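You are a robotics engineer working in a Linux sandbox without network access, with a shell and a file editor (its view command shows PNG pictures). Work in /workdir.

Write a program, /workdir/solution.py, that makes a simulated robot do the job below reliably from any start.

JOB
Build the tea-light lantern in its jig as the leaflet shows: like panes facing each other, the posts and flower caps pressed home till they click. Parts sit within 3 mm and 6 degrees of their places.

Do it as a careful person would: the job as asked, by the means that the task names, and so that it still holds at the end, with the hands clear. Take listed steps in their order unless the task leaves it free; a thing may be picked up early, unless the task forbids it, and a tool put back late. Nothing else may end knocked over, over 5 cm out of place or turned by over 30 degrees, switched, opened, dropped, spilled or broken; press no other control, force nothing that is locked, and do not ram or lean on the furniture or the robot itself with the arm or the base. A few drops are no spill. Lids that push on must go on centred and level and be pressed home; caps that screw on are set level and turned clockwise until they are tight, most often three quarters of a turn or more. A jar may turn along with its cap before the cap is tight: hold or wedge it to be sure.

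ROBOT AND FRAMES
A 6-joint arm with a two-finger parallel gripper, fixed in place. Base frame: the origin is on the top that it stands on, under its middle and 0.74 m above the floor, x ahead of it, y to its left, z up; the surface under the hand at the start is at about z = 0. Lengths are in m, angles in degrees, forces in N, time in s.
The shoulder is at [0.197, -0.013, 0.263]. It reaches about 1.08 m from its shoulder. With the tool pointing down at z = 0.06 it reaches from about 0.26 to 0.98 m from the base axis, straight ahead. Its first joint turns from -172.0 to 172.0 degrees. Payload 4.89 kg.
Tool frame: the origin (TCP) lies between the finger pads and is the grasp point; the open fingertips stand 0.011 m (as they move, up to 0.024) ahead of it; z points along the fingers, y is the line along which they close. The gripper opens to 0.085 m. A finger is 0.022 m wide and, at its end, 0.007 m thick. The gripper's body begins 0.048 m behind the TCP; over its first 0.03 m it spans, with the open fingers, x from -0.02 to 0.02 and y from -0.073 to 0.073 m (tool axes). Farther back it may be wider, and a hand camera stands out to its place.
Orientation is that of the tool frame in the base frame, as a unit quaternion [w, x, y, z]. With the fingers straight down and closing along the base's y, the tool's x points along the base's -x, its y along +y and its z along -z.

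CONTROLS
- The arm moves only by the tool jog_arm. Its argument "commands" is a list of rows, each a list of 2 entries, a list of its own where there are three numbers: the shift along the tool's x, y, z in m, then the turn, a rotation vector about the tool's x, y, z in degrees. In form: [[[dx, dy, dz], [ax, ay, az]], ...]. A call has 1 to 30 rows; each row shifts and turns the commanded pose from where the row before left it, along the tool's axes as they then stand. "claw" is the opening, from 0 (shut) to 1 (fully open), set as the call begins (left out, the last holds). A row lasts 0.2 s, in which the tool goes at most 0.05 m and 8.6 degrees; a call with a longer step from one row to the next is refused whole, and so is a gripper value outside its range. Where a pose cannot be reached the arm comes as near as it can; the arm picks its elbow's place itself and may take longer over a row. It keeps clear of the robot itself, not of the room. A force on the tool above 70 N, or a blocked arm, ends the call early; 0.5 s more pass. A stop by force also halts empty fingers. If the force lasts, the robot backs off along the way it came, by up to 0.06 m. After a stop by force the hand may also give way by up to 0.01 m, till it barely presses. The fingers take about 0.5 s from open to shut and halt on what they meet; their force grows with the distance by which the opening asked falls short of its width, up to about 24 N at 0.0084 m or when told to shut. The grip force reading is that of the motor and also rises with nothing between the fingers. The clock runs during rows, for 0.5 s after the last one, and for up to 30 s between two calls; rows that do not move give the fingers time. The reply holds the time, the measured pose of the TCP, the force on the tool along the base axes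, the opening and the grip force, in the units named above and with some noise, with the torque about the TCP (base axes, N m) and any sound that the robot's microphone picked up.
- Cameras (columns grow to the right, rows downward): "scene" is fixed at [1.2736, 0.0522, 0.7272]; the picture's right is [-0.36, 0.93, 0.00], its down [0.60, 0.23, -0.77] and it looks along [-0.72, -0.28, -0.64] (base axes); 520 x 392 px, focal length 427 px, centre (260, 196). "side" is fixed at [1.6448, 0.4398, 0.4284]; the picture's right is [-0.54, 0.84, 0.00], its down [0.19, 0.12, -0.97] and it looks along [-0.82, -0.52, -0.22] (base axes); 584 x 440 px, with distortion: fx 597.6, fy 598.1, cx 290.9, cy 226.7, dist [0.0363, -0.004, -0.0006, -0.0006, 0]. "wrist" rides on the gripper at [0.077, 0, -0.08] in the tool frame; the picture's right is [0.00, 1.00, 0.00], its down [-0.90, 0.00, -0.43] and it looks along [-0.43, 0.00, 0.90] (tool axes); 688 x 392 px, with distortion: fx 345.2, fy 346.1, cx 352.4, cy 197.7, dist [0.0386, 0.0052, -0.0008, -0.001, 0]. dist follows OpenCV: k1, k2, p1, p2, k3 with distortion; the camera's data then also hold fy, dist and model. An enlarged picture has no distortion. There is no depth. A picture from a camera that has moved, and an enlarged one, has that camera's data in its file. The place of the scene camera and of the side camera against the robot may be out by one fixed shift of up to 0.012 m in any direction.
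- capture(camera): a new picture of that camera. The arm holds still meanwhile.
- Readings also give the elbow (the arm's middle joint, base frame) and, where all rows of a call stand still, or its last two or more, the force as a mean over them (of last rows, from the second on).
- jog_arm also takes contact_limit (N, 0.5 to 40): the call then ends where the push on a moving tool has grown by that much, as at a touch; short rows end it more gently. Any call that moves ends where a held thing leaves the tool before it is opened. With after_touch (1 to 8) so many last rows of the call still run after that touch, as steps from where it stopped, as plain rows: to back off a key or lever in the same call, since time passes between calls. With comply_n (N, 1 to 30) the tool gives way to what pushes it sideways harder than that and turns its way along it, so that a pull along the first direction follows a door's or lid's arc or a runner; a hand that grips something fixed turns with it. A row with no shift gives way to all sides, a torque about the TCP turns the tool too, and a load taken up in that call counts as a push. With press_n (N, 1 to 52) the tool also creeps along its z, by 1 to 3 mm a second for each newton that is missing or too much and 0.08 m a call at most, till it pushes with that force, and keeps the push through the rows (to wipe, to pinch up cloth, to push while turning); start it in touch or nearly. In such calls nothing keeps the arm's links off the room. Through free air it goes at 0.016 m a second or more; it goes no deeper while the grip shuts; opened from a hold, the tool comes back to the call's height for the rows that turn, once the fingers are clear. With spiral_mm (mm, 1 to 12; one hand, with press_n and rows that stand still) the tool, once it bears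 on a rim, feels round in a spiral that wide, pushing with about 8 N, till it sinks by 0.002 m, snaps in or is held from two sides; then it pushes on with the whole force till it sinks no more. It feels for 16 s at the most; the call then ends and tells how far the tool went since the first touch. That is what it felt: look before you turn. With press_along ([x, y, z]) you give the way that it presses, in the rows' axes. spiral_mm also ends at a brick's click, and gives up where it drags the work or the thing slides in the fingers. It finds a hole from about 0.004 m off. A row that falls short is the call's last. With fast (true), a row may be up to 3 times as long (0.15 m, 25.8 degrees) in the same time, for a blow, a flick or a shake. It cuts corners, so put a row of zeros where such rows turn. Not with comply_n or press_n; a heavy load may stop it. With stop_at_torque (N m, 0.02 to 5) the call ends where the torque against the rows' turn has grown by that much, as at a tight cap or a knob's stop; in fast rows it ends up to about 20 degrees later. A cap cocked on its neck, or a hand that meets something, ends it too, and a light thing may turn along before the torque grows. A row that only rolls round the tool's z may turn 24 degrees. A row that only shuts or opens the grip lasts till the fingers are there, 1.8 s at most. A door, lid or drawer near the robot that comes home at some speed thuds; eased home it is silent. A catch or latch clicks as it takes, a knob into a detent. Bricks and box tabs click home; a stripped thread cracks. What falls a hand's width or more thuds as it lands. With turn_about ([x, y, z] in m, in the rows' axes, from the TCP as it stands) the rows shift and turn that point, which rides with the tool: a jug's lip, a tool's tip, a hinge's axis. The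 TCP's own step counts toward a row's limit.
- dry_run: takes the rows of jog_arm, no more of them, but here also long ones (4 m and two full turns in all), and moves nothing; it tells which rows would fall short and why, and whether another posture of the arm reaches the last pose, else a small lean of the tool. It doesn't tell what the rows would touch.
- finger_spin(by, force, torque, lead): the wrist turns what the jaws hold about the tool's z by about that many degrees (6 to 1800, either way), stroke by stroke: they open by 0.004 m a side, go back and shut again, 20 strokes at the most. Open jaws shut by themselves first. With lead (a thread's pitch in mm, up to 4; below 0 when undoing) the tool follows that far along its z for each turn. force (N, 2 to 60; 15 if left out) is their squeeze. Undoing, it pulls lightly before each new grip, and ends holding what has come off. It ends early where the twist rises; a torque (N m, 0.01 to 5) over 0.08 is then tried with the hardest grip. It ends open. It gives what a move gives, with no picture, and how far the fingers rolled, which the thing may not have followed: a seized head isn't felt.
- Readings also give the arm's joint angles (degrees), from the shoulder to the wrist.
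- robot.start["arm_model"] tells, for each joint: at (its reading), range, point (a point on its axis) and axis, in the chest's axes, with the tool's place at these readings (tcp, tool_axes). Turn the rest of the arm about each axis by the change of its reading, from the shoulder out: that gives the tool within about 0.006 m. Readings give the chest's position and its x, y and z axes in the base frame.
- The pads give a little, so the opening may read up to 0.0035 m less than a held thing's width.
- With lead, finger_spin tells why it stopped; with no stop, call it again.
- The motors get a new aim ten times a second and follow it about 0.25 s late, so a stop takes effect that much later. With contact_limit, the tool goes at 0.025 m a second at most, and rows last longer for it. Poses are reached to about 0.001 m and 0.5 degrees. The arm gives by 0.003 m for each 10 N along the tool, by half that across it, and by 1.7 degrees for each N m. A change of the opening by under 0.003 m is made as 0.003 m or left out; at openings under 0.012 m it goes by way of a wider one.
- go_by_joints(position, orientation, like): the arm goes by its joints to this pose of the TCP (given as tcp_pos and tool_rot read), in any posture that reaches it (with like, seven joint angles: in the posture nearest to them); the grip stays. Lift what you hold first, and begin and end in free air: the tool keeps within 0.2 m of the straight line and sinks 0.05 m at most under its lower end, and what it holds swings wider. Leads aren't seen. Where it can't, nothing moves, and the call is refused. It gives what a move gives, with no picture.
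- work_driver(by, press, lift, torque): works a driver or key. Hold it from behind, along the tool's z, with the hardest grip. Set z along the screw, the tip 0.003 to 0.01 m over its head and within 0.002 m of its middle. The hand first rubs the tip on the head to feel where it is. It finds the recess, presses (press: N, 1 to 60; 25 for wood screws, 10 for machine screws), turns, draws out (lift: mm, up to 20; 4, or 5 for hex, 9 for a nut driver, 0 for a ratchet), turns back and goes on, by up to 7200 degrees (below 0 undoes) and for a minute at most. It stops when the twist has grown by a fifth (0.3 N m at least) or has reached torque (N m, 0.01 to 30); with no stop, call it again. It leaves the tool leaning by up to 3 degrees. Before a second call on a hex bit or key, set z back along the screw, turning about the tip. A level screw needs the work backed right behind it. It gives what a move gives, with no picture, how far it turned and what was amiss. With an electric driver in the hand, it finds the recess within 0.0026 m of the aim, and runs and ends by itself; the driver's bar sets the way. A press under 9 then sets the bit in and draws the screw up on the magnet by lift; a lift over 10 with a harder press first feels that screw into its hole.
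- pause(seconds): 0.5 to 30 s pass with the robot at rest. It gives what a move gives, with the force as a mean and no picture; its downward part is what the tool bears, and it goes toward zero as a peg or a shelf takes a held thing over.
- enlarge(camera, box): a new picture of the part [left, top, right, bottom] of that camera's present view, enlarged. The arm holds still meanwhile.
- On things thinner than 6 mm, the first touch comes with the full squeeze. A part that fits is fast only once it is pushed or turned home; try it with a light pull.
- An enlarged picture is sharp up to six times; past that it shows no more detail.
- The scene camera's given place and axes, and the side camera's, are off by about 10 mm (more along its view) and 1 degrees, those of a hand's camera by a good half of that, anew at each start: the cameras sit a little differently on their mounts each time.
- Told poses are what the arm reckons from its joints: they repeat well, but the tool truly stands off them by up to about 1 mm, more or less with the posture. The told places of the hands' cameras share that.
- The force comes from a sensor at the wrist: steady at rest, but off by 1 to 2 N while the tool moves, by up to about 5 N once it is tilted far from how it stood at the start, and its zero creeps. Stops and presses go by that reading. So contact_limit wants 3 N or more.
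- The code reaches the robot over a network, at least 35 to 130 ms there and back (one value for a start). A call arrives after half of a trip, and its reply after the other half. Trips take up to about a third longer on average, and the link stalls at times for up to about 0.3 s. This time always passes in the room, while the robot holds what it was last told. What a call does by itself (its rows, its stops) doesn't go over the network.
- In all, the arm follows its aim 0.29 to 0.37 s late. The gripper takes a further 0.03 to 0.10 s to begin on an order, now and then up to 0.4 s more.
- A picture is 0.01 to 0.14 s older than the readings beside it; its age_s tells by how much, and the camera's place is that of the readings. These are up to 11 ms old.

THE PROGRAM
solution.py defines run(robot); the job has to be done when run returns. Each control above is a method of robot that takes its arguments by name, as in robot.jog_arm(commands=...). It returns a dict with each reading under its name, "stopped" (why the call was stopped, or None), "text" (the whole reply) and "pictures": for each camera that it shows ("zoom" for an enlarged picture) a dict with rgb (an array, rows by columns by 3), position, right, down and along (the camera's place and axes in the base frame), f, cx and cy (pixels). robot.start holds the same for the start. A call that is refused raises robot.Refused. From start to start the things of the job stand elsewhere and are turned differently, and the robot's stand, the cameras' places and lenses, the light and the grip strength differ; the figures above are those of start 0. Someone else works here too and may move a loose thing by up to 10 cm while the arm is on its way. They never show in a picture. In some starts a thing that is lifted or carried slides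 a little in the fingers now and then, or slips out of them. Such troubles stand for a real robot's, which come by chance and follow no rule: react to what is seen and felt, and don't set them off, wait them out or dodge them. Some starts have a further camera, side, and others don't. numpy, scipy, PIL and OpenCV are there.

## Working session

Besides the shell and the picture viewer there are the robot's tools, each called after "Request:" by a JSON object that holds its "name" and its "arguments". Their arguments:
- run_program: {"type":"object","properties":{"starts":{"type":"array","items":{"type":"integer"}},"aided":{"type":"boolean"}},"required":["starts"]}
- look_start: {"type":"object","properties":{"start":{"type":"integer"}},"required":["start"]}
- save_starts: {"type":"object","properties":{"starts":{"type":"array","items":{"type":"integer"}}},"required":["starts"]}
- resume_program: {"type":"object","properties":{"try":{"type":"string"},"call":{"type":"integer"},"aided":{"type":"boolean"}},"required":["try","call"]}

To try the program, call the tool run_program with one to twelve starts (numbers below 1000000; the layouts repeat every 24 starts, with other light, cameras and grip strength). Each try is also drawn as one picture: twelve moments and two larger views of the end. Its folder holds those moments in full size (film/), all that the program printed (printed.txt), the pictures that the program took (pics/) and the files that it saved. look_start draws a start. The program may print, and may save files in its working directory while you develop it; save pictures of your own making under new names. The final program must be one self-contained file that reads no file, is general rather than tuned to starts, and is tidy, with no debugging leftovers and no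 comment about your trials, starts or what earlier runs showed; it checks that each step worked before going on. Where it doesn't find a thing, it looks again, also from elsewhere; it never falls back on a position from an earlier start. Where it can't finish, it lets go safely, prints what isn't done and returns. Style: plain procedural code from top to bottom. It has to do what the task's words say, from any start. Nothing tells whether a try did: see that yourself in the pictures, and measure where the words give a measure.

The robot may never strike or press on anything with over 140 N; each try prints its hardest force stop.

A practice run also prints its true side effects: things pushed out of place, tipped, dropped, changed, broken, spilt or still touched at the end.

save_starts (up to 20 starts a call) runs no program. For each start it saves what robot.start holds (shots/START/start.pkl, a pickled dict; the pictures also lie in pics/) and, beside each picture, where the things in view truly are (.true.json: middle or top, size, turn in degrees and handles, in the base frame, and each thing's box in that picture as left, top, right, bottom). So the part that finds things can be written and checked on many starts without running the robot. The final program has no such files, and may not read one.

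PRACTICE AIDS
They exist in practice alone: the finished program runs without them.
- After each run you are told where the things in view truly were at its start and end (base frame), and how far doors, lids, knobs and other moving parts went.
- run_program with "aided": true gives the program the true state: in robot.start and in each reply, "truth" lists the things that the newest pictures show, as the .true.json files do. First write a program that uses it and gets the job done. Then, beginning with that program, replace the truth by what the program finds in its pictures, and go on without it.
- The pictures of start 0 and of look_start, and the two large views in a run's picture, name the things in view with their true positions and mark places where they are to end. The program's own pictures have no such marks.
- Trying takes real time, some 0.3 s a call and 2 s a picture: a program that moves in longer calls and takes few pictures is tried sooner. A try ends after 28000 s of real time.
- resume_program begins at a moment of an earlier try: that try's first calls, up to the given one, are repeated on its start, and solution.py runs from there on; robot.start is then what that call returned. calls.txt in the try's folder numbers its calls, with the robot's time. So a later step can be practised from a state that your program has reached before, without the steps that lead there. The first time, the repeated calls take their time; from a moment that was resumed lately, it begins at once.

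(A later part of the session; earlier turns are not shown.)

```bash
cd /workdir && cat src/25_search.py src/30_models.py
```

```text
# ---------------------------------------------------------------- finding things by their colours
# A colour is the mean and spread of log red/green, log blue/green and log brightness, each taken
# against the table's own. A look is a list of patches: the colours that some points may (or may not) show.

COLOURS = {"table": ((0.00, 0.00, 0.00), (0.10, 0.08, 0.35)), "dark": ((0.57, -0.22, -0.50), (0.10, 0.08, 0.28)),
           "wood": ((0.44, -0.29, 0.15), (0.07, 0.09, 0.25)), "post": ((0.58, -0.39, -0.15), (0.07, 0.09, 0.35)),
           "brass": ((0.56, -1.00, -0.35), (0.11, 0.28, 0.55)), "pink": ((0.66, 0.09, 0.27), (0.13, 0.07, 0.30)),
           "orange": ((0.82, -0.70, -0.05), (0.12, 0.20, 0.35)), "blue": ((-0.10, 0.45, -0.25), (0.16, 0.17, 0.40)),
           "white": ((0.31, 0.00, 0.35), (0.06, 0.06, 0.25)), "red": ((1.20, 0.10, -0.20), (0.30, 0.14, 0.45)),
           "gleam": ((0.30, -0.46, 0.36), (0.05, 0.16, 0.20)), "robot": ((0.26, 0.01, -0.80), (0.06, 0.06, 0.40))}


def colour_maps(view):
    """For each colour, how surely each pixel shows it. The panes' colours are spread, as they show edge-on."""
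    if "maps" not in view:
        red, green, blue = np.moveaxis(np.log(cv2.GaussianBlur(view["rgb"].astype(np.float32), (0, 0), 0.6) + 10), 2, 0)
        shade = np.stack([red - green, blue - green, (red + green + blue) / 3], -1)
        table = (shade[..., 0] < -0.12) & (np.abs(shade[..., 1]) < 0.18)
        if table.mean() > 0.02:
            now["table"] = np.median(shade[table], 0)
        shade -= now.get("table", (-0.3, 0.0, 4.9))
        odds = {name: (1 + np.sum(((shade - mean) / spread) ** 2, -1) / 6) ** -4.5
                for name, (mean, spread) in COLOURS.items()}
        total = sum(odds.values()) + 0.003
        view["maps"] = {name: cv2.dilate(np.float32(odds[name] / total), np.ones((5, 5) if name in ("orange", "blue") else (1, 1)))
                        for name in odds}
    return view["maps"]


def likeness(view, look, poses):
    """How well a thing at each of these poses would match the view, from 0 to 1."""
    maps, camera = colour_maps(view), lens(view)
    score = np.ones(len(poses))
    for colours, points in look:
        alive = np.flatnonzero(score > 0.02)
        chance = np.minimum(1, sum(maps[name] for name in colours.split() if name != "not"))
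        chance = np.pad(1 - chance if colours.startswith("not") else chance, 1, constant_values=0.2)
        pixels = np.rint(project(view, carry(poses[alive], points), camera))
        columns, rows = np.clip(pixels + 1, 0, np.array(chance.shape[::-1]) - 1).astype(int).T
        score[alive] *= chance[rows, columns].mean(0)
    return np.where(score > 0.02, score, 0) ** (1 / len(look))


def visible(view, look, T):
    """The share of a look that is in the picture and not behind the robot."""
    pixels = project(view, carry(T, np.vstack([points for _, points in look])))
    columns, rows = np.rint(pixels[in_picture(view, pixels)]).astype(int).T
    return np.sum(colour_maps(view)["robot"][rows, columns] < 0.5) / len(pixels)


def search(view, look, period, near, radius, step=0.008):
    """The best match of a look on the table within a radius of a point: its pose and its likeness."""
    def scores(look, places):
        return likeness(view, look, pose(places * [1, 1, 0], places * UP))

    across = np.arange(-radius, radius + step / 2, step)
    spots = grid(across, across, [0])
    spots = spots[np.linalg.norm(spots, axis=1) <= radius] + [*near[:2], 0]
    spots = spots[scores([(look[0][0], look[0][1][:1])], spots) > 0.3]
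    if not len(spots):
        return np.eye(4), 0.0
    places = copies(grid([0], [0], np.arange(0, period or 1, 10)), spots)
    rough = scores([(colours, points[::1 + len(points) // 12]) for colours, points in look], places)
    places = places[np.argsort(-rough)[:100]]
    for keep, shrink in ((12, 2), (4, 4), (2, 8), (1, 16)):
        places = places[np.argsort(-scores(look, places))[:keep]]
        moves = grid([-1, 0, 1], [-1, 0, 1], [-1, 0, 1] if period else [0]) * [step, step, 10] / shrink
        places = copies(np.vstack([moves, 2 * moves]), places)
    fine = scores(look, places)
    x, y, yaw = places[fine >= fine.max() - 0.002].mean(0)
    return pose((x, y, 0), yaw * UP), fine.max()


def likeness_in_all(views, look, poses):
    return np.prod([0.1 + 0.9 * likeness(view, look, poses) for view in views], 0) ** (1 / len(views))


def search_in_space(views, look, attitudes, near, vacant):
    """The best few poses of a look in several views: at vacant places round a point, and leaning away
    from one of these attitudes by up to 60 degrees."""
    def scores(poses):
        upright = np.max(poses[:, 2, :3] @ attitudes[:, 2, :3].T, 1) > 0.5
        return likeness_in_all(views, look, poses) * upright * vacant(poses[:, :3, 3])

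    colours, points = look[0]
    across, dice, count = np.arange(-0.18, 0.18, 0.005), np.random.default_rng(0), 15000
    spots = grid(near[0] + across, near[1] + across, np.arange(0.002, 0.16, 0.005))
    weights = likeness_in_all(views, [(colours, np.zeros((1, 3)))], pose(spots)) ** 6 / (spots[:, 2] + 0.02)
    spots = dice.choice(spots, 3 * count, p=weights / weights.sum())
    poses = (pose(spots[np.argsort(~vacant(spots))[:count]], dice.normal(0, 8, (count, 3)))
             @ pose(turn=dice.uniform(0, 360, (count, 1)) * UP) @ dice.choice(attitudes, count) @ pose(-dice.choice(points, count)))
    poses = poses[np.argsort(-scores(poses))[:80]]
    for spread in np.geomspace(0.4, 0.02, 20):
        moves = dice.normal(size=(30, 6)) * ([1000 * np.abs(points).max()] * 3 + [40] * 3) * np.linspace(0, spread, 30)[:, None]
        tries = poses[:, None] @ change(moves)
        poses = tries[np.arange(len(poses)), scores(tries.reshape(-1, 4, 4)).reshape(len(poses), -1).argmax(1)]
    best = []
    for T in poses[np.argsort(-scores(poses))]:
        if all(gap(T, other) > 0.01 for other in best):
            best.append(T)
    return best[:6]


def ring(radius, z, count=16):
    return circle(z * UP, radius, ANY, count)[:, :3]


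def disc(radius, z):
    return np.vstack([z * UP, ring(radius / 2, z, 7), ring(radius, z)])


def outline(half_x, half_y, z):
    return oblong(z * UP, half_x, half_y, ANY, 11, part=1.0)[:, :3]


# ---------------------------------------------------------------- the parts
# A part's frame lies in the middle of its underside, a post's at its shoulder. The frames of the
# foot, the stands and the leaflet lie on the table, the leaflet's under its lower edge.

FOOT_TOP, PITCH, POST_HEIGHT, PEG_TIP = 0.027, 0.048, 0.098, 0.107
CORNERS = PITCH * np.array([[1, 1, 0], [-1, 1, 0], [-1, -1, 0], [1, -1, 0]])
SHEET, FACE = pose(turn=(63.2, 0, 0)), pose((0, 0, 0.048), (90, 0, 0))

RING_EDGES = np.vstack([circle(0.0312 * UP, 0.0229, -YELLOW), circle(0.0312 * UP, 0.0271, YELLOW)])
SOCKET_EDGES = oblong(FOOT_TOP * UP, 0.0061, 0.0061, -BRIGHT, 5)
CUP_EDGES = np.vstack([circle(0.011 * UP, 0.0225, YELLOW, 48), circle(0.011 * UP, 0.0207, -BRIGHT, 32)])
LIGHT_EDGES = circle(0.016 * UP, 0.0183, PINK, 48)
CAP_EDGES = circle(0.0065 * UP, 0.01255, (0, -0.5, 1), 40)
RIB_EDGES = all_round(np.vstack([edge((0.009, 0.0045, POST_HEIGHT), (0.009, 0.0085, POST_HEIGHT), (1, 0, 0), ANY, 3, UP),
                                 edge((0.004, 0.0045, POST_HEIGHT), (0.004, 0.0085, POST_HEIGHT), (-1, 0, 0), BRIGHT, 4, UP)]))
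POST_EDGES = np.vstack([RIB_EDGES, all_round(np.vstack([
    edge((0.009, 0.009, 0.003), (0.009, 0.009, 0.09), (0, 1, 0), ANY, 8, (1, 0, 0)),
    edge((0.009, 0.0022, 0.003), (0.009, 0.0022, 0.088), (0, -1, 0), BRIGHT, 6, (1, 0, 0)),
    edge((0.009, 0.0022, 0.094), (0.009, 0.004, POST_HEIGHT), (0, -1, 0), BRIGHT, 4, (1, 0, 0)),
    edge((0.009, 0.0066, 0), (0.009, 0.0082, 0), -UP, ANY, 8, (1, 0, 0))]))])
TENON_EDGES = all_round(np.vstack([edge((0.006, 0.006, -0.011), (0.006, 0.006, -0.002), (0, 1, 0), ANY, 5, (1, 0, 0)),
                                   edge((0.006, 0, -0.012), (0.006, 0.005, -0.012), -UP, ANY, 5, (1, 0, 0))]))
ROOF_EDGES = np.vstack([oblong(0.012 * UP, 0.066, 0.066, ANY, 10, SIDE_HIDDEN), oblong(0 * UP, 0.066, 0.066, ANY, 10, SIDE_SEEN),
                        oblong(0.012 * UP, 0.036, 0.036, ANY, 10, SIDE_SEEN), oblong(0 * UP, 0.036, 0.036, ANY, 10, SIDE_HIDDEN)]
                       + [circle(corner + 0.0195 * UP, 0.0128, BRIGHT, 20) for corner in CORNERS])

# size: half length, half width, bottom and top.  turn: after how many degrees it fits again.
# width: between the pads.  sides: where along its y it may be held.  low: the fingertips' height on it.
# inset: how far up the pads its middle lies.  lift: what clears its neighbours.
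# entry: how high over its seat it begins to go in.  short: how far over its seat it may be let go.
# play: how far off its seat it may look at the end.  press: the height of its top, if it has to click.
# waiting, held, seated: how far it may be off in each state, along (mm) and about its own axes.
PARTS = {
    "cup": dict(edges=CUP_EDGES, size=(0.0225, 0.0225, 0, 0.011), turn=15, width=0.045, sides=[0], low=0.003, inset=0.005,
                lift=0.04, entry=0.0042, short=0.003, play=0.0015, press=None,
                waiting=(8, 8, 0, 0, 0, 0), held=(2, 1, 6, 5, 15, 0), seated=(8, 8, 0, 0, 0, 0)),
    "tea light": dict(edges=LIGHT_EDGES, size=(0.019, 0.019, 0, 0.016), turn=15, width=0.038, sides=[0], low=0.005, inset=0.005,
                      lift=0.04, entry=0.009, short=0.007, play=0.0028, press=None,
                      waiting=(8, 8, 0, 0, 0, 0), held=(2, 1, 6, 5, 15, 0), seated=(8, 8, 0, 0, 0, 0)),
    "post": dict(edges=POST_EDGES, size=(0.009, 0.009, -0.012, PEG_TIP), turn=90, width=0.018, sides=[0], low=0.061, inset=0.02,
                 lift=0.13, entry=0.012, short=0.004, play=0.002, press=PEG_TIP,
                 waiting=(6, 6, 0, 0, 0, 5), held=(0.5, 0.9, 45, 0.4, 7, 1), seated=(8, 8, 0, 0, 0, 0)),
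    "pane": dict(size=(0.0425, 0.0015, 0, 0.096), turn=180, width=0.003, sides=[0], low=0.072, inset=0.014,
                 lift=0.11, entry=PEG_TIP, short=0.012, play=0.002, press=None,
                 waiting=(6, 6, 0, 2.5, 0, 5), held=(0.5, 0.5, 25, 0.3, 3.5, 0.5), seated=(0, 8, 0, 0, 0, 1.5)),
    "roof frame": dict(edges=ROOF_EDGES, size=(0.066, 0.066, 0, 0.012), turn=90, width=0.03, sides=[-0.051, 0.051], low=0.002,
                       inset=0.005, lift=0.04, entry=0.009, short=0.004, play=0.0018, press=None,
                       waiting=(6, 6, 0, 0, 0, 4), held=(2, 1, 6, 5, 3, 0.5), seated=(8, 8, 0, 0, 0, 0)),
    "cap": dict(edges=CAP_EDGES, size=(0.016, 0.016, 0, 0.006), turn=15, width=0.031, sides=[0], low=-0.005, inset=0.005,
                lift=0.03, entry=0.005, short=0.008, play=0.002, press=0.006,
                waiting=(6, 6, 0, 0, 0, 0), held=(0.3, 0.5, 8, 15, 5, 0), seated=(8, 8, 0, 0, 0, 0))}

# The jig's plate, its fences and the foot in it, as boxes.
JIG = [(0.093, 0.093, 0, 0.009), (0.081, 0.045, 0, 0.021), (0.045, 0.081, 0, 0.021), (0.067, 0.067, 0, FOOT_TOP)]

# The stands' half length, half width and height, and the places of the parts in them.
STANDS = {"post": (0.11, 0.03, 0.020), "pane": (0.115, 0.052, 0.026), "cap": (0.105, 0.03, 0.016)}
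SLOTS = {"post": grid(0.055 * np.arange(-1.5, 2), [0], [0.020]), "pane": grid([-0.0575, 0.0575], [-0.0285, 0.0285], [0.006]),
         "cap": grid(0.052 * np.arange(-1.5, 2), [0], [0.023])}

# The jig is screwed to a table in a corner. From the jig, facing the leaflet: the wall behind, the
# wall to the right, and the strip at the back where odds and ends stand, as boxes.
SURROUNDINGS = [((0, 1.45, 0), (3, 1, -1, 3)), ((1.78, 0, 0), (1, 3, -1, 3)), ((0, 0.4, 0), (0.8, 0.07, 0, 0.2))]


def pane_edges(colour):
    """The edges of a pane seen end on: in its stand, in the fingers, and between the posts."""
    top = all_round(edge((0, 0.0015, 0.096), (0.04, 0.0015, 0.096), (0, 1, 0), colour, 7), 180)
    sides = all_round(edge((0.0425, 0.0015, 0.025), (0.0425, 0.0015, 0.094), (0, 1, 0), colour, 8, (1, 0, 0)), 180)
    *end, bottom = (edge((-0.0425, -0.0006, z), (-0.0425, 0.0006, z), (-1, 0, 0), shade, 10, (facing, 0, 0))
                    for z, shade, facing in ((0.096, ANY, -1), (0.096, colour, 1), (0, colour, -1)))
    return dict(edges=np.vstack([top, sides, *end, placed(spin(180), np.vstack(end))]),
                held_edges=np.vstack([top, sides, *end, bottom]), seated_edges=top,
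                outline=box_outline(0.048 * UP, (0.0425, 0.0015, 0.048), colour))


def step(kind, seat, **details):
    return dict(PARTS[kind], kind=kind, seat=seat, **details)


# The leaflet's steps, with each part's seat in the foot's frame.
STEPS = ([step("cup", pose(FOOT_TOP * UP)), step("tea light", pose((FOOT_TOP + 0.002) * UP))]
         + [step("post", pose(corner + FOOT_TOP * UP)) for corner in CORNERS]
         + [step("pane", spin(yaw) @ pose((0, PITCH, FOOT_TOP)), colour=name, **pane_edges(colour))
            for name, colour, yaws in (("orange", ORANGE, (0, 180)), ("blue", BLUE, (90, 270))) for yaw in yaws]
         + [step("roof frame", pose((FOOT_TOP + POST_HEIGHT) * UP))]
         + [step("cap", pose(corner + (FOOT_TOP + POST_HEIGHT + 0.016) * UP)) for corner in CORNERS])


def middle_of(part):
    return np.mean(part["size"][2:]) * UP


def look_of(name):
    """The look of a thing or of its stand, and after how many degrees it looks the same again."""
    if name == "foot":
        return [("dark", np.vstack([disc(0.014, FOOT_TOP), outline(0.035, 0.035, FOOT_TOP)])),
                ("dark", outline(0.062, 0.062, FOOT_TOP)), ("wood", outline(0.087, 0.087, 0.009)),
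                ("table", outline(0.106, 0.106, 0.004))], 90
    if name == "leaflet":
        return [("white", carry(SHEET, grid([0, -0.2, -0.1, 0.1, 0.2], [0.004, 0.01], [0]))),
                ("white", carry(SHEET, grid(np.linspace(-0.2, 0.2, 9), np.linspace(0.01, 0.29, 7), [0]))),
                ("white", carry(SHEET, grid([-0.204, 0.204], np.linspace(0.01, 0.29, 9), [0]))),
                ("table wood", grid(np.linspace(-0.2, 0.2, 11), [-0.012], [0])),
                ("table", grid([-0.225, 0.225], [0, 0.02], [0]))], 360
    if name == "cup":
        return [("brass gleam", disc(0.019, 0.008)), ("table wood", ring(0.029, 0.006))], 0
    if name == "tea light":
        return [("pink", disc(0.0155, 0.016)), ("table wood", ring(0.028, 0.010))], 0
    if name == "roof frame":
        return [("table", np.vstack([0.012 * UP, outline(0.027, 0.027, 0.008)])), ("dark", outline(0.04, 0.04, 0.012)),
                ("dark", outline(0.063, 0.063, 0.012)), ("wood post", copies(disc(0.009, 0.021), CORNERS)),
                ("table", outline(0.075, 0.075, 0.006))], 90
    half_x, half_y, top = STANDS[name]
    colours, points = {"post": ("post dark", grid([-0.005, 0.005], [-0.005, 0.005], [0.035, 0.065, 0.09])),
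                       "pane": ("orange blue", grid([-0.038, 0.038], [0], [0.03, 0.05, 0.07, 0.09])),
                       "cap": ("white red pink", disc(0.009, 0.006))}[name]
    return [("wood " + colours, np.vstack([top * UP, outline(half_x - 0.012, half_y - 0.012, top)])),
            (colours, copies(points, waiting[name])), ("wood orange blue", outline(half_x - 0.004, half_y - 0.004, top)),
            ("table orange blue", outline(half_x + 0.010, half_y + 0.010, top / 2))], 360


def lies_of(part):
    """The ways that a part may lie after a fall: its attitudes, its look, its edges and their spans,
    and the turns about its y that leave it looking much the same."""
    kind, upright = part["kind"], [(0, 0, 0)]
    if kind == "cup":
        return [(upright, [("brass gleam", disc(0.019, 0.006)), ("brass gleam", ring(0.02, 0.011)),
                           ("not brass gleam", ring(0.026, 0.009))], CUP_EDGES, (4, 4, 4, 12, 12, 0), [0])]
    if kind == "tea light":
        return [(upright, [("pink", disc(0.016, 0.016)), ("not pink", ring(0.021, 0.016))], LIGHT_EDGES, (4, 4, 4, 12, 12, 0), [0])]
    if kind == "roof frame":
        return [(upright, look_of(kind)[0][1:4] + [("not dark", outline(0.027, 0.027, 0.008)), ("not dark", outline(0.073, 0.073, 0.006))],
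                 ROOF_EDGES, (4, 4, 5, 5, 5, 4), [0])]
    if kind == "cap":
        return [(upright, [("white red pink", disc(0.0105, 0.0065)), ("red pink", disc(0.004, 0.0065)),
                           ("not white red pink", ring(0.0145, 0.004))], CAP_EDGES, (3, 3, 3, 20, 20, 0), [0]),
                ([(180, 0, 0)], [("brass gleam", disc(0.01, 0.004)), ("brass gleam orange", ring(0.0135, 0.001)),
                                 ("not brass gleam orange", ring(0.018, 0.001))], circle(0 * UP, 0.0153, YELLOW, 40), (3, 3, 3, 20, 20, 0), [0])]
    if kind == "post":
        along = np.linspace(0.003, 0.095, 8)
        return [(upright + [(0, 90, 0)], [("post dark", grid([0], [0], np.linspace(-0.009, 0.103, 15))),
                                          ("post", grid([-0.0065, 0.0065], [-0.0065, 0.0065], along)),
                                          ("not post", copies(ring(0.017, 0, 4), grid([0], [0], along))),
                                          ("not post", grid([0], [0], [-0.017, 0.112]))],
                 np.vstack([POST_EDGES, TENON_EDGES]), (3, 3, 6, 4, 4, 30), [0, 180, 180])]
    colour = part["colour"]
    return [(upright + [(0, 90, 0), (90, 0, 0)], [(colour, carry(FACE, outline(0.039, 0.0445, 0))),
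                                                  ("not " + colour, carry(FACE, outline(0.048, 0.0535, 0))),
                                                  ("not " + colour, carry(FACE, ring(0.023, 0)))],
             part["outline"], (5, 5, 5, 6, 6, 6), [0, 90, 90])]


def edges_of(name):
    """The edges of a loose thing or of its stand."""
    if name not in STANDS:
        return PARTS[name]["edges"]
    half_x, half_y, top = STANDS[name]
    return np.vstack([oblong(top * UP, half_x, half_y, WARM, 12, SIDE_HIDDEN), oblong(0 * UP, half_x, half_y, WARM, 12, SIDE_SEEN)])


def lantern_edges():
    """The edges that show the foot's pose at the present stage."""
    kinds = [part["kind"] for part in built]
    if "roof frame" in kinds:
        return placed(built[kinds.index("roof frame")]["seat"], ROOF_EDGES)
    return np.vstack([RING_EDGES] + [placed(pose(corner + FOOT_TOP * UP), RIB_EDGES) if k < kinds.count("post")
                                     else placed(pose(corner), SOCKET_EDGES) for k, corner in enumerate(CORNERS)])
```

```bash
cd /workdir && cat src/40_plan.py src/50_look.py
```

```text
# ---------------------------------------------------------------- choosing poses and ways

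def posture(T):
    """For a tool pose: the first and last joints, the stretch from shoulder to wrist, and the arm's links as balls."""
    wrist = T[:3, 3] - TOOL_LENGTH * T[:3, 2]
    x, y, _ = wrist - AXIS
    swing = np.arctan2(y, x) - np.arcsin(min(1.0, SIDE_OFFSET / np.hypot(x, y)))
    out, left = np.array([np.cos(swing), np.sin(swing), 0]), np.array([-np.sin(swing), np.cos(swing), 0])
    link = np.cross(T[:3, 2], left)
    link /= np.linalg.norm(link)
    knuckle = wrist - WRIST_LINK * link
    ahead, above = (knuckle - AXIS) @ out, knuckle[2] - SHOULDER_Z
    stretch = np.hypot(ahead, above) * np.sign(ahead)
    roll = np.arctan2(np.cross(link, -T[:3, 0]) @ T[:3, 2], -link @ T[:3, 0])
    bend = np.arccos(np.clip((stretch ** 2 + UPPER_ARM ** 2 - FOREARM ** 2) / (2 * stretch * UPPER_ARM), -1, 1))
    rise = np.arctan2(above, ahead) + bend
    elbow = AXIS + SHOULDER_Z * UP + UPPER_ARM * (np.cos(rise) * out + np.sin(rise) * UP)
    links = np.vstack([wrist, knuckle, np.linspace(knuckle - SIDE_OFFSET * left, elbow, 9), elbow + 0.15 * left])
    return np.degrees(swing), np.degrees(roll), stretch, np.c_[links, [0.06] * 11 + [0.08]]


def hand_balls(opening, load=None):
    """Fingers, gripper, camera and any load (a part and its pose) as balls in the tool frame: x, y, z, radius."""
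    finger = [(0.007, 0.0035, 0.004, 0.004), (0.007, 0.004, 0.012, 0.004), (0.005, 0.006, 0.021, 0.006),
              (0.005, 0.007, 0.032, 0.007), (0.004, 0.016, 0.052, 0.015)]
    balls = [(x * sx, (opening / 2 + y) * sy, fingertip(opening) - back, radius)
             for x, y, back, radius in finger for sx in (-1, 1) for sy in (-1, 1)]
    balls += [(0, (0.04 + opening / 6) * sy, -0.06, 0.022) for sy in (-1, 1)]
    balls += [(0, 0, -back, 0.042) for back in (0.09, 0.13, 0.17)] + [(0.078, 0, -0.093, 0.03)]
    if load:
        half_x, half_y, bottom, top = load[0]["size"]
        corners = carry(load[1], grid(np.linspace(-half_x, half_x, 5), np.linspace(-half_y, half_y, 5), [bottom, top]))
        balls += np.c_[corners, np.zeros(len(corners))].tolist()
    return np.array(balls)


def parts_in_place():
    """The kinds and poses of the parts that are built in or waiting."""
    return ([(part["kind"], known["foot"] @ part["seat"]) for part in built]
            + [(kind, known[kind] @ pose(slot)) for kind in PARTS if kind in known for slot in waiting[kind]])


def obstacles(but=None):
    """What stands on the table as boxes (inverse poses, half sizes), leaving out a part at this pose."""
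    boxes = [(np.eye(4), (3, 3, -1, 0))] + [(pose(middle), size) for middle, size in BODY]
    if "foot" in known and "leaflet" in known:
        table = max((known["foot"] @ spin(yaw) for yaw in range(0, 360, 90)), key=lambda T: (inverse(T) @ known["leaflet"])[1, 3])
        boxes += [(table @ pose(middle), size) for middle, size in SURROUNDINGS]
    for name, T in known.items():
        if name == "foot":
            boxes += [(T, size) for size in JIG]
        elif name == "leaflet":
            boxes += [(T @ SHEET @ pose((0, 0.15, 0)), (0.225, 0.16, -0.02, 0.008)), (T @ pose((0, 0.14, 0)), (0.22, 0.06, 0, 0.14))]
        elif name in STANDS:
            boxes.append((T, (*STANDS[name][:2], 0, STANDS[name][2])))
    boxes += [(T, PARTS[kind]["size"]) for kind, T in parts_in_place() if but is None or gap(T, but) > 0.001]
    return (np.array([inverse(T @ pose((low + high) / 2 * UP)) for T, (_, _, low, high) in boxes]),
            np.array([(x, y, (high - low) / 2) for _, (x, y, low, high) in boxes]))


def distances(points, boxes):
    """How far each point (columns) lies outside each box (rows)."""
    frames, halves = boxes
    outside = np.abs(carry(frames, points)) - halves[:, None]
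    return np.linalg.norm(np.maximum(outside, 0), axis=2) + np.minimum(outside.max(2), 0)


def room(T, balls, boxes):
    """The distance from each box to the hand and the arm at a tool pose."""
    balls = np.vstack([np.c_[carry(T, balls[:, :3]), balls[:, 3]], posture(T)[3]])
    return (distances(balls[:, :3], boxes) - balls[:, 3]).min(1)


def strain(T):
    """What a tool pose costs for being near the arm's limits; infinite if it is out of reach."""
    swing, roll, stretch, _ = posture(T)
    ahead = (T[:3, 3] - AXIS) @ spin(swing)[:3, 0]
    if not (0.17 < stretch < 0.808 and ahead > 0.16 and abs(roll) < 172 and abs(swing) < 125):
        return np.inf
    return max(0, stretch - 0.77, 0.22 - stretch) * 50 + max(0, abs(roll) - 150) / 40


def cost(T, balls, boxes):
    """What a tool pose costs for strain, for crowding, and for the wrist's turn from where it is now."""
    total = strain(T)
    if total < np.inf:
        distances = room(T, balls, boxes)
        total += np.inf if distances.min() < 0.0005 else 4 * np.sum(np.maximum(0, 1 - distances / 0.02) ** 2)
    return total + abs(posture(T)[1] - posture(now["aim"])[1]) / 400


def easiest(choices):
    """The choice (cost, ...) that costs least, without its cost."""
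    best = min(choices, key=lambda choice: choice[0], default=[np.inf])
    if best[0] == np.inf:
        raise Trouble("the hand has no room or reach for it")
    return best[1:]


def within_reach(T):
    """The pose, drawn in or pushed out until the arm reaches it."""
    out = (T[:3, 3] - AXIS) * [1, 1, 0]
    for _ in range(20):
        stretch = posture(T)[2]
        if 0.17 < stretch < 0.808:
            break
        T = shifted(T, out / np.linalg.norm(out) * (0.01 if stretch < 0.5 else -0.01))
    return T


def arc(A, B, bulge):
    """A way round the base that keeps the last joint inside its range, and swings out by the bulge."""
    def terms(T):
        x, y, z = T[:3, 3] - AXIS
        heading = np.degrees(np.arctan2(-T[0, 1], T[1, 1]))
        swing, roll, _, _ = posture(T)
        rest = turn_of(inverse(hand((0, 0, 0), heading)) @ T)
        return np.array([np.arctan2(y, x), np.hypot(x, y), z, swing - roll + wrap(heading - swing + roll), *rest])

    def between(k):
        bearing, radius, z, heading, *rest = a + (b - a) * k
        radius += bulge * np.sin(np.pi * k)
        return hand(AXIS + [radius * np.cos(bearing), radius * np.sin(bearing), z], heading) @ pose(turn=rest)

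    a, b = terms(A), terms(B)
    length = np.linalg.norm((b - a)[:3] * [max(a[1], b[1]), 1, 1]) + 2 * bulge
    count = int(max(1, np.ceil(length / 0.04), np.ceil(np.linalg.norm((b - a)[3:]) / 8)))
    return [within_reach(between(k)) for k in np.arange(1, count + 1) / count]


def way_to(goal, balls):
    """The lowest way to a pose that keeps well clear of everything, or else the least crowded one.
    Longer ways pass above all the parts."""
    ends, boxes, crowded = (now["aim"], goal), obstacles(), []
    at_ends = [room(T, balls, boxes) for T in ends]
    far = np.hypot(*(goal - ends[0])[:2, 3]) > 0.12
    for height, bulge in grid(np.arange(0.17 if far else 0.05, 0.5, 0.04), [0, 0.08]):
        A, B = (within_reach(raised(T, max(0, height - (carry(T, balls[:, :3])[:, 2] - balls[:, 3]).min()))) for T in ends)
        way = line(ends[0], A) + arc(A, B, bulge) + line(B, goal)
        way = [T for before, T in zip([ends[0]] + way, way) if not np.allclose(before, T, atol=1e-5)]
        free = np.array([room(T, balls, boxes) for T in way + [goal]])
        wish = [np.minimum(*(there + 0.2 * gap(T, end) for end, there in zip(ends, at_ends))) for T in way + [goal]]
        lack = (np.minimum(wish, 0.025) - free).max()
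        if lack < 0.003:
            return way
        if np.all(free > np.minimum(0.01, np.minimum(*at_ends)) - 0.003):
            crowded.append((lack, way))
    return easiest(crowded)[0]


def travel(goal, opening=None):
    """Go to a pose through free air and come to rest there."""
    balls = hand_balls(max(now["width"], opening or 0), now["load"])
    if move(*way_to(goal, balls), rest=4, opening=opening) or gap(goal, now["at"]) > 0.012:
        raise Trouble("the arm did not get where it was sent")


# ---------------------------------------------------------------- looking for things

def wanted():
    return ["leaflet"] + [kind for kind in PARTS if len(waiting[kind])]


def guess(name):
    """Take a thing's rough place from a new picture of the scene camera."""
    if "scene" not in now:
        now["scene"] = view_of(now["robot"].capture(camera="scene")["pictures"]["scene"])
    region = ((0.45, 0), 0.9) if name == "foot" else (known["foot"][:2, 3], 0.32 if name == "leaflet" else 0.64)
    T, score = search(now["scene"], *look_of(name), *region)
    if score > 0.5:
        known[name] = T
    return score > 0.5


def viewpoint(target, distance, heading, tilt=0.0):
    T = hand((0, 0, 0), heading, tilt)
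    return shifted(T, target - carry(T, LENS_AT + distance * LENS_AXES[:, 2]))


def go_and_look(target, distance, earlier=()):
    """Point the wrist camera down at a point, from well beside the places of any earlier views."""
    def likeness_to_earlier(T):
        return sum(max(0, 1 - gap(T @ pose(LENS_AT), lens(view)) / (0.55 * distance)) for view in earlier)

    balls, boxes = hand_balls(FULL_OPENING), obstacles()
    poses = [(viewpoint(target, distance, heading, tilt), tilt) for heading in range(0, 360, 20) for tilt in (-20, -10, 0, 15, 30, 45)]
    travel(*easiest((cost(T, balls, boxes) + abs(tilt + 10) / 40 + 8 * likeness_to_earlier(T), T) for T, tilt in poses), FULL_OPENING)
    now.pop("scene", None)


def look_at(name, target, distance):
    """Look down on a point for a thing, and note the other things that show well. Tells if it was found."""
    go_and_look(target, distance)
    view = snap()
    for other in dict.fromkeys([name] + wanted()):
        look, period = look_of(other)
        if other != name and other in known and visible(view, look, known[other]) < 0.9:
            continue
        T, score = search(view, look, period, *((known[other][:2, 3], 0.14) if other in known else (target, 0.5)))
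        if score > (0.6 if other == name else 0.68) and visible(view, look, T) > (0.75 if other == name else 0.9):
            known[other], seen_in[other] = T, view
            if other in PARTS:
                known[other] = fit([view], edges_of(other), T, (10, 10, 0, 0, 0, 6 * bool(period)))[0]
    return seen_in.get(name) is view


def locate(name):
    """Find a thing with the wrist camera: where it is believed to be, else where the scene camera
    shows it, else from places all over the table."""
    distance, centre = (0.55, (0, 0.06, 0.12)) if name == "leaflet" else (0.38, (0, 0, 0.03))
    for _ in range(2):
        if name in known or guess(name):
            if look_at(name, carry(known[name], centre), distance):
                return
            del known[name]
    for radius, bearing in grid([0.5, 0.8], [0, -35, -70, 35]):
        if look_at(name, radius * spin(bearing)[:3, 0], 0.5) and look_at(name, carry(known[name], centre), distance):
            return
        known.pop(name, None)
    raise Trouble(f"the {name} was not found")


def calibrate():
    """Find the foot's exact pose, and how the wrist camera sits on its mount, from views all round."""
    foot, views = known["foot"], []
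    out = np.degrees(np.arctan2(foot[1, 3], foot[0, 3]))
    for heading, aside, distance in ((90, 0, 0.28), (90, 0, 0.17), (0, -0.1, 0.27), (0, 0.1, 0.27), (0, 0, 0.17), (-90, 0, 0.17), (-90, 0, 0.28)):
        T = viewpoint(carry(foot, FOOT_TOP * UP) + aside * spin(out)[:3, 1], distance, out + heading)
        if cost(T, hand_balls(FULL_OPENING), obstacles()) < 3:
            travel(T)
            views.append(snap(carry(foot, CORNERS + FOOT_TOP * UP), 0.025))
    foot, share, mount = fit(views, lantern_edges(), foot, (35, 35, 0, 0, 0, 5) + (20, 20, 20, 5, 5, 5))
    if share < 0.55:
        raise Trouble("the foot could not be measured")
    known["foot"], now["mount"] = foot, mount


def survey():
    """Find everything, so that the hand can keep clear of it."""
    off_the_mast = pose(AXIS) @ spin(max(0, -95 - posture(now["at"])[0])) @ pose(-AXIS) @ now["at"]
    move(*arc(now["at"], raised(off_the_mast, max(0, 0.34 - now["at"][2, 3])), 0))
    if guess("foot"):
        for name in wanted():
            guess(name)
    locate("foot")
    calibrate()
    seen_in.clear()
    for name in wanted():
        if name not in seen_in:
            locate(name)


def best_stray(part, views, near):
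    """How well, from 0 to 1, a part that has got away shows in the views, and its pose."""
    def vacant(points):
        return (distances(points, boxes).min(0) > -0.003) & np.all(np.linalg.norm(points[:, None] - others, axis=2) > 0.015, 1)

    boxes, middle, found = obstacles(), middle_of(part), [(0.0, np.eye(4))]
    others = np.reshape([carry(T, middle) for kind, T in parts_in_place() if kind == part["kind"]], (-1, 3))
    for attitudes, look, edges, spans, turns in lies_of(part):
        look, edges = [(colours, points - middle) for colours, points in look], placed(pose(-middle), edges)
        for T in search_in_space(views, look, pose(turn=np.array(attitudes)), near, vacant):
            for turn in turns:
                T, share, _ = fit(views, edges, T @ pose(turn=(0, turn, 0)), spans)
                if vacant(T[None, :3, 3])[0]:
                    found.append((share * likeness_in_all(views, look, T[None])[0], T @ pose(-middle)))
    return max(found, key=lambda entry: entry[0])
```

```bash
cd /workdir && cat src/60_job.py src/dev.py; cat /tmp/a.txt | tail -50
```

```text
# ---------------------------------------------------------------- the steps

def grip_on(part, side, tilt):
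    """The tool's pose in a part's frame; a tilted finger holds a flat part with its lower corner."""
    corner = np.clip(tilt / 3000, -0.006, 0.006) * (part["inset"] < 0.01)
    T = hand((0, side, 0), 0, tilt) @ pose((-corner, 0, part["inset"] - fingertip(part["width"])))
    return raised(T, part["low"] - carry(T, grid([-0.011, 0.011], [0], [fingertip(part["width"])]))[:, 2].min())


def opening_for(part):
    return part["width"] + 0.014


def hover_for(part):
    """How far over a grip the fingertips clear the part."""
    return part["size"][3] - part["low"] + 0.025


def ways_in(part, held):
    """Each way round that a held part can be set in: its cost, and the seat turned that way."""
    balls, boxes = hand_balls(opening_for(part)), obstacles()
    turned = [part["seat"] @ spin(yaw) for yaw in range(0, 360, part["turn"])]
    return [(cost(raised(known["foot"] @ T @ inverse(held), part["short"]), balls, boxes), T) for T in turned]


def colour_at(slot):
    T = known["pane"] @ pose(slot)
    pixels = project(seen_in["pane"], carry(T, grid(np.linspace(-0.04, 0.04, 9), [0], [0.093])))
    columns, rows = np.rint(pixels[in_picture(seen_in["pane"], pixels)]).astype(int).T
    return max(("orange", "blue"), key=lambda colour: colour_maps(seen_in["pane"])[colour][rows, columns].sum())


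def choose_grip(part):
    """The easiest of the waiting parts: its number, its pose turned for the grip, and the grip."""
    kind, balls = part["kind"], hand_balls(opening_for(part))
    places = [(number, known[kind] @ pose(slot)) for number, slot in enumerate(waiting[kind])
              if kind != "pane" or colour_at(slot) == part["colour"]]
    choices = []
    for tilt in (0, -10, 10, -20, 20, -30, 30, -40, 40):
        if choices and min(choice[0] for choice in choices) < abs(tilt) / 8:
            break
        for side in part["sides"]:
            grip = grip_on(part, side, tilt)
            later = min(choice[0] for choice in ways_in(part, inverse(grip))) / 4 + abs(tilt) / 8
            for number, place in places:
                boxes = obstacles(but=place)
                for T in (place @ spin(yaw) for yaw in range(0, 360, part["turn"])):
                    choices.append((later + cost(T @ grip, balls, boxes) + strain(raised(T @ grip, part["lift"])), number, T, grip))
    return easiest(choices)


def pick(part):
    """Find a waiting part, measure it, grip it and lift it clear."""
    kind = part["kind"]
    locate(kind)
    number, place, grip = choose_grip(part)
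    travel(raised(place @ grip, hover_for(part)), opening_for(part))
    found, share = measure(part["edges"], place, part["waiting"])
    if share < 0.35:
        raise Trouble(f"the {kind} is not where it was seen")
    grasp = pose((*found[:2, 3], place[2, 3]), np.degrees(np.arctan2(found[1, 0], found[0, 0])) * UP) @ grip
    now["aim"] = now["at"]
    move(raised(grasp, hover_for(part) - 0.015))
    if move(grasp, step=0.005, contact_limit=5):
        raise Trouble(f"the fingers met something on their way to the {kind}")
    move(rest=1, opening=0)
    if abs(now["width"] - part["width"]) > min(0.004, part["width"] / 2):
        raise Trouble(f"the fingers did not close on the {kind}")
    now["load"], now["source"] = (part, inverse(grip)), grasp
    move(raised(grasp, 0.025), step=0.01)
    move(raised(grasp, part["lift"]), step=0.03)
    return number


def measure_load():
    """Measure how the part sits in the fingers, where it may have slid or swung. A round part rights
    itself on its seat, so only its place counts."""
    part, held = now["load"]
    pivot = pose(carry(inverse(held), (fingertip(part["width"]) - part["inset"]) * UP))
    believed = now["at"] @ held @ pivot
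    found, share = measure(placed(inverse(pivot), part.get("held_edges", part["edges"])), believed, part["held"])
    if part["turn"] < 90:
        found[:3, :3] = believed[:3, :3]
    if share > 0.3:
        now["load"] = part, inverse(now["at"]) @ found @ inverse(pivot)


def measure_lantern():
    """Follow the foot through the play that it has in its jig."""
    foot, share = measure(lantern_edges(), known["foot"], (2, 2, 0, 0, 0, 1))
    if share > 0.3 and gap(foot, known["foot"]) < 0.003:
        known["foot"] = foot


def set_in(part):
    """Bring the held part over its seat and lower it in, feeling for the way if it lands on an edge."""
    seat, = easiest(ways_in(*now["load"]))

    def tool_at(height):
        return raised(known["foot"] @ seat @ inverse(now["load"][1]), height)

    def height():
        return (inverse(known["foot"] @ seat) @ now["at"] @ now["load"][1])[2, 3]

    for _ in range(3):
        travel(tool_at(part["entry"] + max(0.032, hover_for(part) - 0.015)))
        measure_load()
        measure_lantern()
        now["aim"] = now["at"]
        move(tool_at(part["entry"] + 0.008), rest=3)
        now["aim"] = now["at"]
        move(tool_at(part["entry"] + 0.003), tool_at(-0.002), step=0.005, contact_limit=5)
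        feel = {}
        while part["kind"] != "pane" and height() > part["short"]:
            before = height()
            move(rest=4, press_n=8, press_along=(-now["at"][2, :3]).tolist(), **feel)
            if before - height() < 0.0015 and feel:
                break
            feel = {"spiral_mm": 3} if before - height() < 0.0015 else {}
        if height() < part["short"]:
            now["load"] = None
            move(rest=1, opening=opening_for(part))
            move(raised(now["at"], hover_for(part)), rest=4)
            return seat
        move(raised(now["at"], part["entry"] + 0.02 - height()), step=0.01)
    raise Trouble(f"the {part['kind']} would not go in")


def check(part, seat):
    """See that a part sits on its seat; one that is yet to click stands a little proud."""
    place = raised(known["foot"] @ seat, 0.001 if part["press"] else 0)
    found, share = measure(part.get("seated_edges", part["edges"]), place, part["seated"])
    if share < 0.25 or gap(found, place) > part["play"]:
        raise Trouble(f"the {part['kind']} does not sit right")


def press_home(part):
    """Press on a part with the shut fingers until it clicks."""
    place = known["foot"] @ part["seat"]
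    top = carry(place, (part["press"] + fingertip(0)) * UP)
    balls, boxes = hand_balls(0), obstacles(but=place)
    heading = np.degrees(np.arctan2(-now["at"][0, 1], now["at"][1, 1]))
    T, = easiest((cost(T, balls, boxes), T) for T in (hand(top, heading + turn) for turn in range(0, 360, 30)))
    move(raised(T, 0.02), raised(T, 0.01), opening=0, rest=3)
    now["aim"] = now["at"]
    if move(raised(T, 0.005), raised(T, -0.004), step=0.004, contact_limit=4):
        for force in (20, 28, 36):
            move(rest=3, press_n=force)
            if now["clicked"]:
                break
    move(raised(now["at"], 0.04))
    if not now["clicked"]:
        raise Trouble(f"the {part['kind']} did not click home")


def back_off():
    """Open the empty fingers a little and rise clear."""
    move(rest=1, opening=now["width"] + 0.012)
    move(within_reach(raised(now["at"], np.clip(0.2 - now["at"][2, 3], 0.02, 0.07))))


def install(part):
    kind = part["kind"]
    for attempts_left in range(2, -1, -1):
        try:
            number = pick(part)
            rest, waiting[kind] = waiting[kind], np.delete(waiting[kind], number, 0)
            now["clicked"] = False
            try:
                turned = set_in(part)
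            except Trouble:
                waiting[kind] = rest
                raise
            break
        except Trouble as trouble:
            print(f"{kind}: {trouble}")
            if not attempts_left or now["load"]:
                raise
            back_off()
    built.append(part)
    check(part, turned)
    if part["press"]:
        press_home(part)


def run(robot):
    for table in (now, known, seen_in, waiting, built):
        table.clear()
    now.update(robot=robot, load=None, mount=np.eye(4))
    read(robot.start)
    now["aim"] = now["at"]
    waiting.update({kind: SLOTS.get(kind, np.zeros((1, 3))) for kind in PARTS})
    try:
        survey()
        for part in STEPS:
            install(part)
        print("The lantern is built.")
    except Trouble as trouble:
        print(f"Stopped: {trouble}.")
    back_off()


# ================= dev only
import pickle, time as _time, traceback
LOG=[]; _T0=_time.process_time()
def ps(T): return f"{(T[:3,3]*1000).round(1).tolist()} {turn_of(T).round(1).tolist()}"
_read=read
def read(reply):
    now['reply']=reply
    if reply.get('heard') or (reply['stopped'] and 'changed by' not in reply['stopped']): say('  !',reply.get('heard'),(reply['stopped'] or '')[:60],reply['tcp_pos'])
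    if 'left the tool' in str(reply['stopped']) or reply.get('heard') not in (None,'snap'):
        now['robot'].pause(seconds=1); say('  DROP from',(now['source'][:3,3]*1000).round().tolist() if 'source' in now else '')
        for cam in ('wrist','scene'):
            r=now['robot'].capture(camera=cam); LOG.append(dict(tag='drop '+cam,c=view_of(r['pictures'][cam],now['at'] if cam=='wrist' else None),mount=now['mount'],at=now['at'],load=now['load'],known=dict(known),waiting=dict(waiting),built=list(built),truth=r.get('truth'),t=reply['time_s']))
            say('   ',[(t['centre'],t['tilt']) for t in r.get('truth') or [] if now['kind'].split()[0] in t['name']])
    k=[k for k in reply if 'reach' in k]
    if k: say('  !',k)
    return _read(reply)
def say(*a): LOG.append(dict(tag='say',text=' '.join(map(str,a)))); OUT.append(f"{now.get('reply',{}).get('time_s',0):5.0f} "+' '.join(map(str,a)))
OUT=[]
import sys as _sys
def caller(k=2):
    f=_sys._getframe(k); o=[]
    while f and len(o)<2:
        if f.f_code.co_name not in('measure','snap','<genexpr>','<lambda>'): o.append(f.f_code.co_name)
        f=f.f_back
    return o[0]
_snap=snap
def snap(around=None,margin=.008):
    v=_snap(around,margin); LOG.append(dict(tag=caller()+' '+now.get('kind',''),c=dict(v),mount=now['mount'],at=now['at'],load=now['load'],known=dict(known),waiting=dict(waiting),built=list(built),truth=now['reply'].get('truth'),t=now['reply']['time_s'])); return v
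_measure=measure
def measure(model,T,free,*a,**k):
    F,s,*rest=_measure(model,T,free,*a,**k); LOG[-1].update(model=model,T=T,free=free,found=F,share=s); n=sum('c' in e for e in LOG)-1; tr=''
    if caller()=='pick' and LOG[-1]['truth']: tr=versus(F)
    say(f'  #{n}',caller(),ps(inverse(T)@F),f'{s:.2f}',tr); return (F,s,*rest)
def nearest(T):
    sz=PARTS[now['kind']]['size']; c=(sz[2]+sz[3])/2*UP if now['kind']!='roof frame' else .0105*UP
    L=[t for t in now['reply'].get('truth') or [] if now['kind'].split()[0] in t['name'] and 'stand' not in t['name'] and 'rack' not in t['name']]
    return (min(L,key=lambda t:np.linalg.norm(t['centre']-carry(T,c))) if L else None),c
def versus(T):
    t,c=nearest(T)
    return f"| true-est {((carry(inverse(T),t['centre'])-c)*1000).round(1).tolist()} t{t['tilt']}" if t else ''
_measure_load=measure_load
def measure_load():
    _measure_load(); OUT[-1]+=versus(now['at']@now['load'][1])
_search=search
def search(view,look,period,near,radius,**k):
    T,s=_search(view,look,period,near,radius,**k); fl=_sys._getframe(1).f_locals; name=fl.get('other',fl.get('name')); now.setdefault('sr',[]).append(f"{name[:4]} {s:.2f}"+(f" d{gap(T,known[name])*1000:.0f}" if name in known else '')); return T,s
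_look_at=look_at
def look_at(*a,**k):
    if now.get('sr'): say('  guess',', '.join(now.pop('sr')))
    v=_look_at(*a,**k); say(f"  #{sum('c' in e for e in LOG)-1} look",', '.join(now.pop('sr',[]))); return v
_move=move
def move(*p,**k):
    r=_move(*p,**k)
    if ('contact_limit' in k or 'press_n' in k) and caller()!='pick' or r:
        h=''
        if now['load'] and 'seat' in now: d=inverse(known['foot']@now['seat'])@now['at']@now['load'][1]; h=(d[:3,3]*1000).round(1).tolist()
        say('  ',caller(),'spiral' if 'spiral_mm' in k else k.get('press_n','touch'),r,h,round(now['at'][2,3]*1000,1),now['reply']['ft_force'])
    return r
_choose=choose_grip
def choose_grip(*a):
    n,T,g=_choose(*a); G=T@g; p=posture(G); say('  grip',n,(T[:2,3]*1000).round(),'tilt',round(np.degrees(np.arcsin(g[0,2]))),'roll',round(p[1]),'stretch',round(p[2],3),'room',(np.sort(room(G,hand_balls(opening_for(a[0])),obstacles(but=T)))[:3]*1000).round()); return n,T,g
_install=install
def install(part):
    now['kind']=part['kind']; now['seat']=part['seat']; say(part['kind'],part.get('colour','')); return _install(part)
_calibrate=calibrate
def calibrate():
    _calibrate(); say('calibrated',ps(known['foot']),ps(now['mount']))
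_print=print
def print(*a): say('>>',*a); _print(*a)
_run=run
def run(robot):
    try: _run(robot)
    except Exception: _print(traceback.format_exc()[-900:]); say(traceback.format_exc())
    finally:
        pickle.dump([e for e in LOG if 'c' in e],open('log.pkl','wb')); open('out.txt','w').write('\n'.join(OUT)+f'\ncpu {_time.process_time()-_T0:.0f}\n')
25s1:0  cap   t0   off19 | 0.30 d197.8 t  7 off0 | 0.81 d 0.3 t  0 2s
25s2:0  cap   t180 off7 | 0.34 d 2.4 t166 off0 | 0.64 d 0.9 t178 2s
25s2:2  pane  t90  off27 | 0.22 d166.7 t 19 off0 | 0.86 d 0.2 t 90 1s
25s4:2  pane  t90  off24 | 0.20 d150.6 t 90 off0 | 0.77 d 0.3 t 89 2s
25s4:7  cap   t180 off9 | 0.59 d30.1 t  4 off0 | 0.81 d30.5 t  0 2s
25s4:12 pane  t84  off3 | 0.65 d100.0 t 92 off0 | 0.87 d 1.3 t 83 2s
25s5:7  cap   t139 off33 | 0.07 d247.9 t120 off0 | 0.63 d 0.8 t139 2s
25s7:3  cap   t180 off11 | 0.18 d 6.7 t154 off0 | 0.66 d 0.9 t178 2s
25s7:10 cap   t180 off22 | 0.59 d34.6 t  1 off0 | 0.81 d34.5 t  1 2s
25s7:12 pane  t90  off13 | 0.16 d97.0 t 67 off0 | 0.54 d 1.0 t 90 2s
('cap', 'far') 19 of 23 scores [0.18 0.42 0.56]
('cap', 'near') 21 of 23 scores [0.63 0.65 0.71]
('pane', 'far') 18 of 22 scores [0.57 0.63 0.71]
('pane', 'near') 22 of 22 scores [0.41 0.71 0.8 ]
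```

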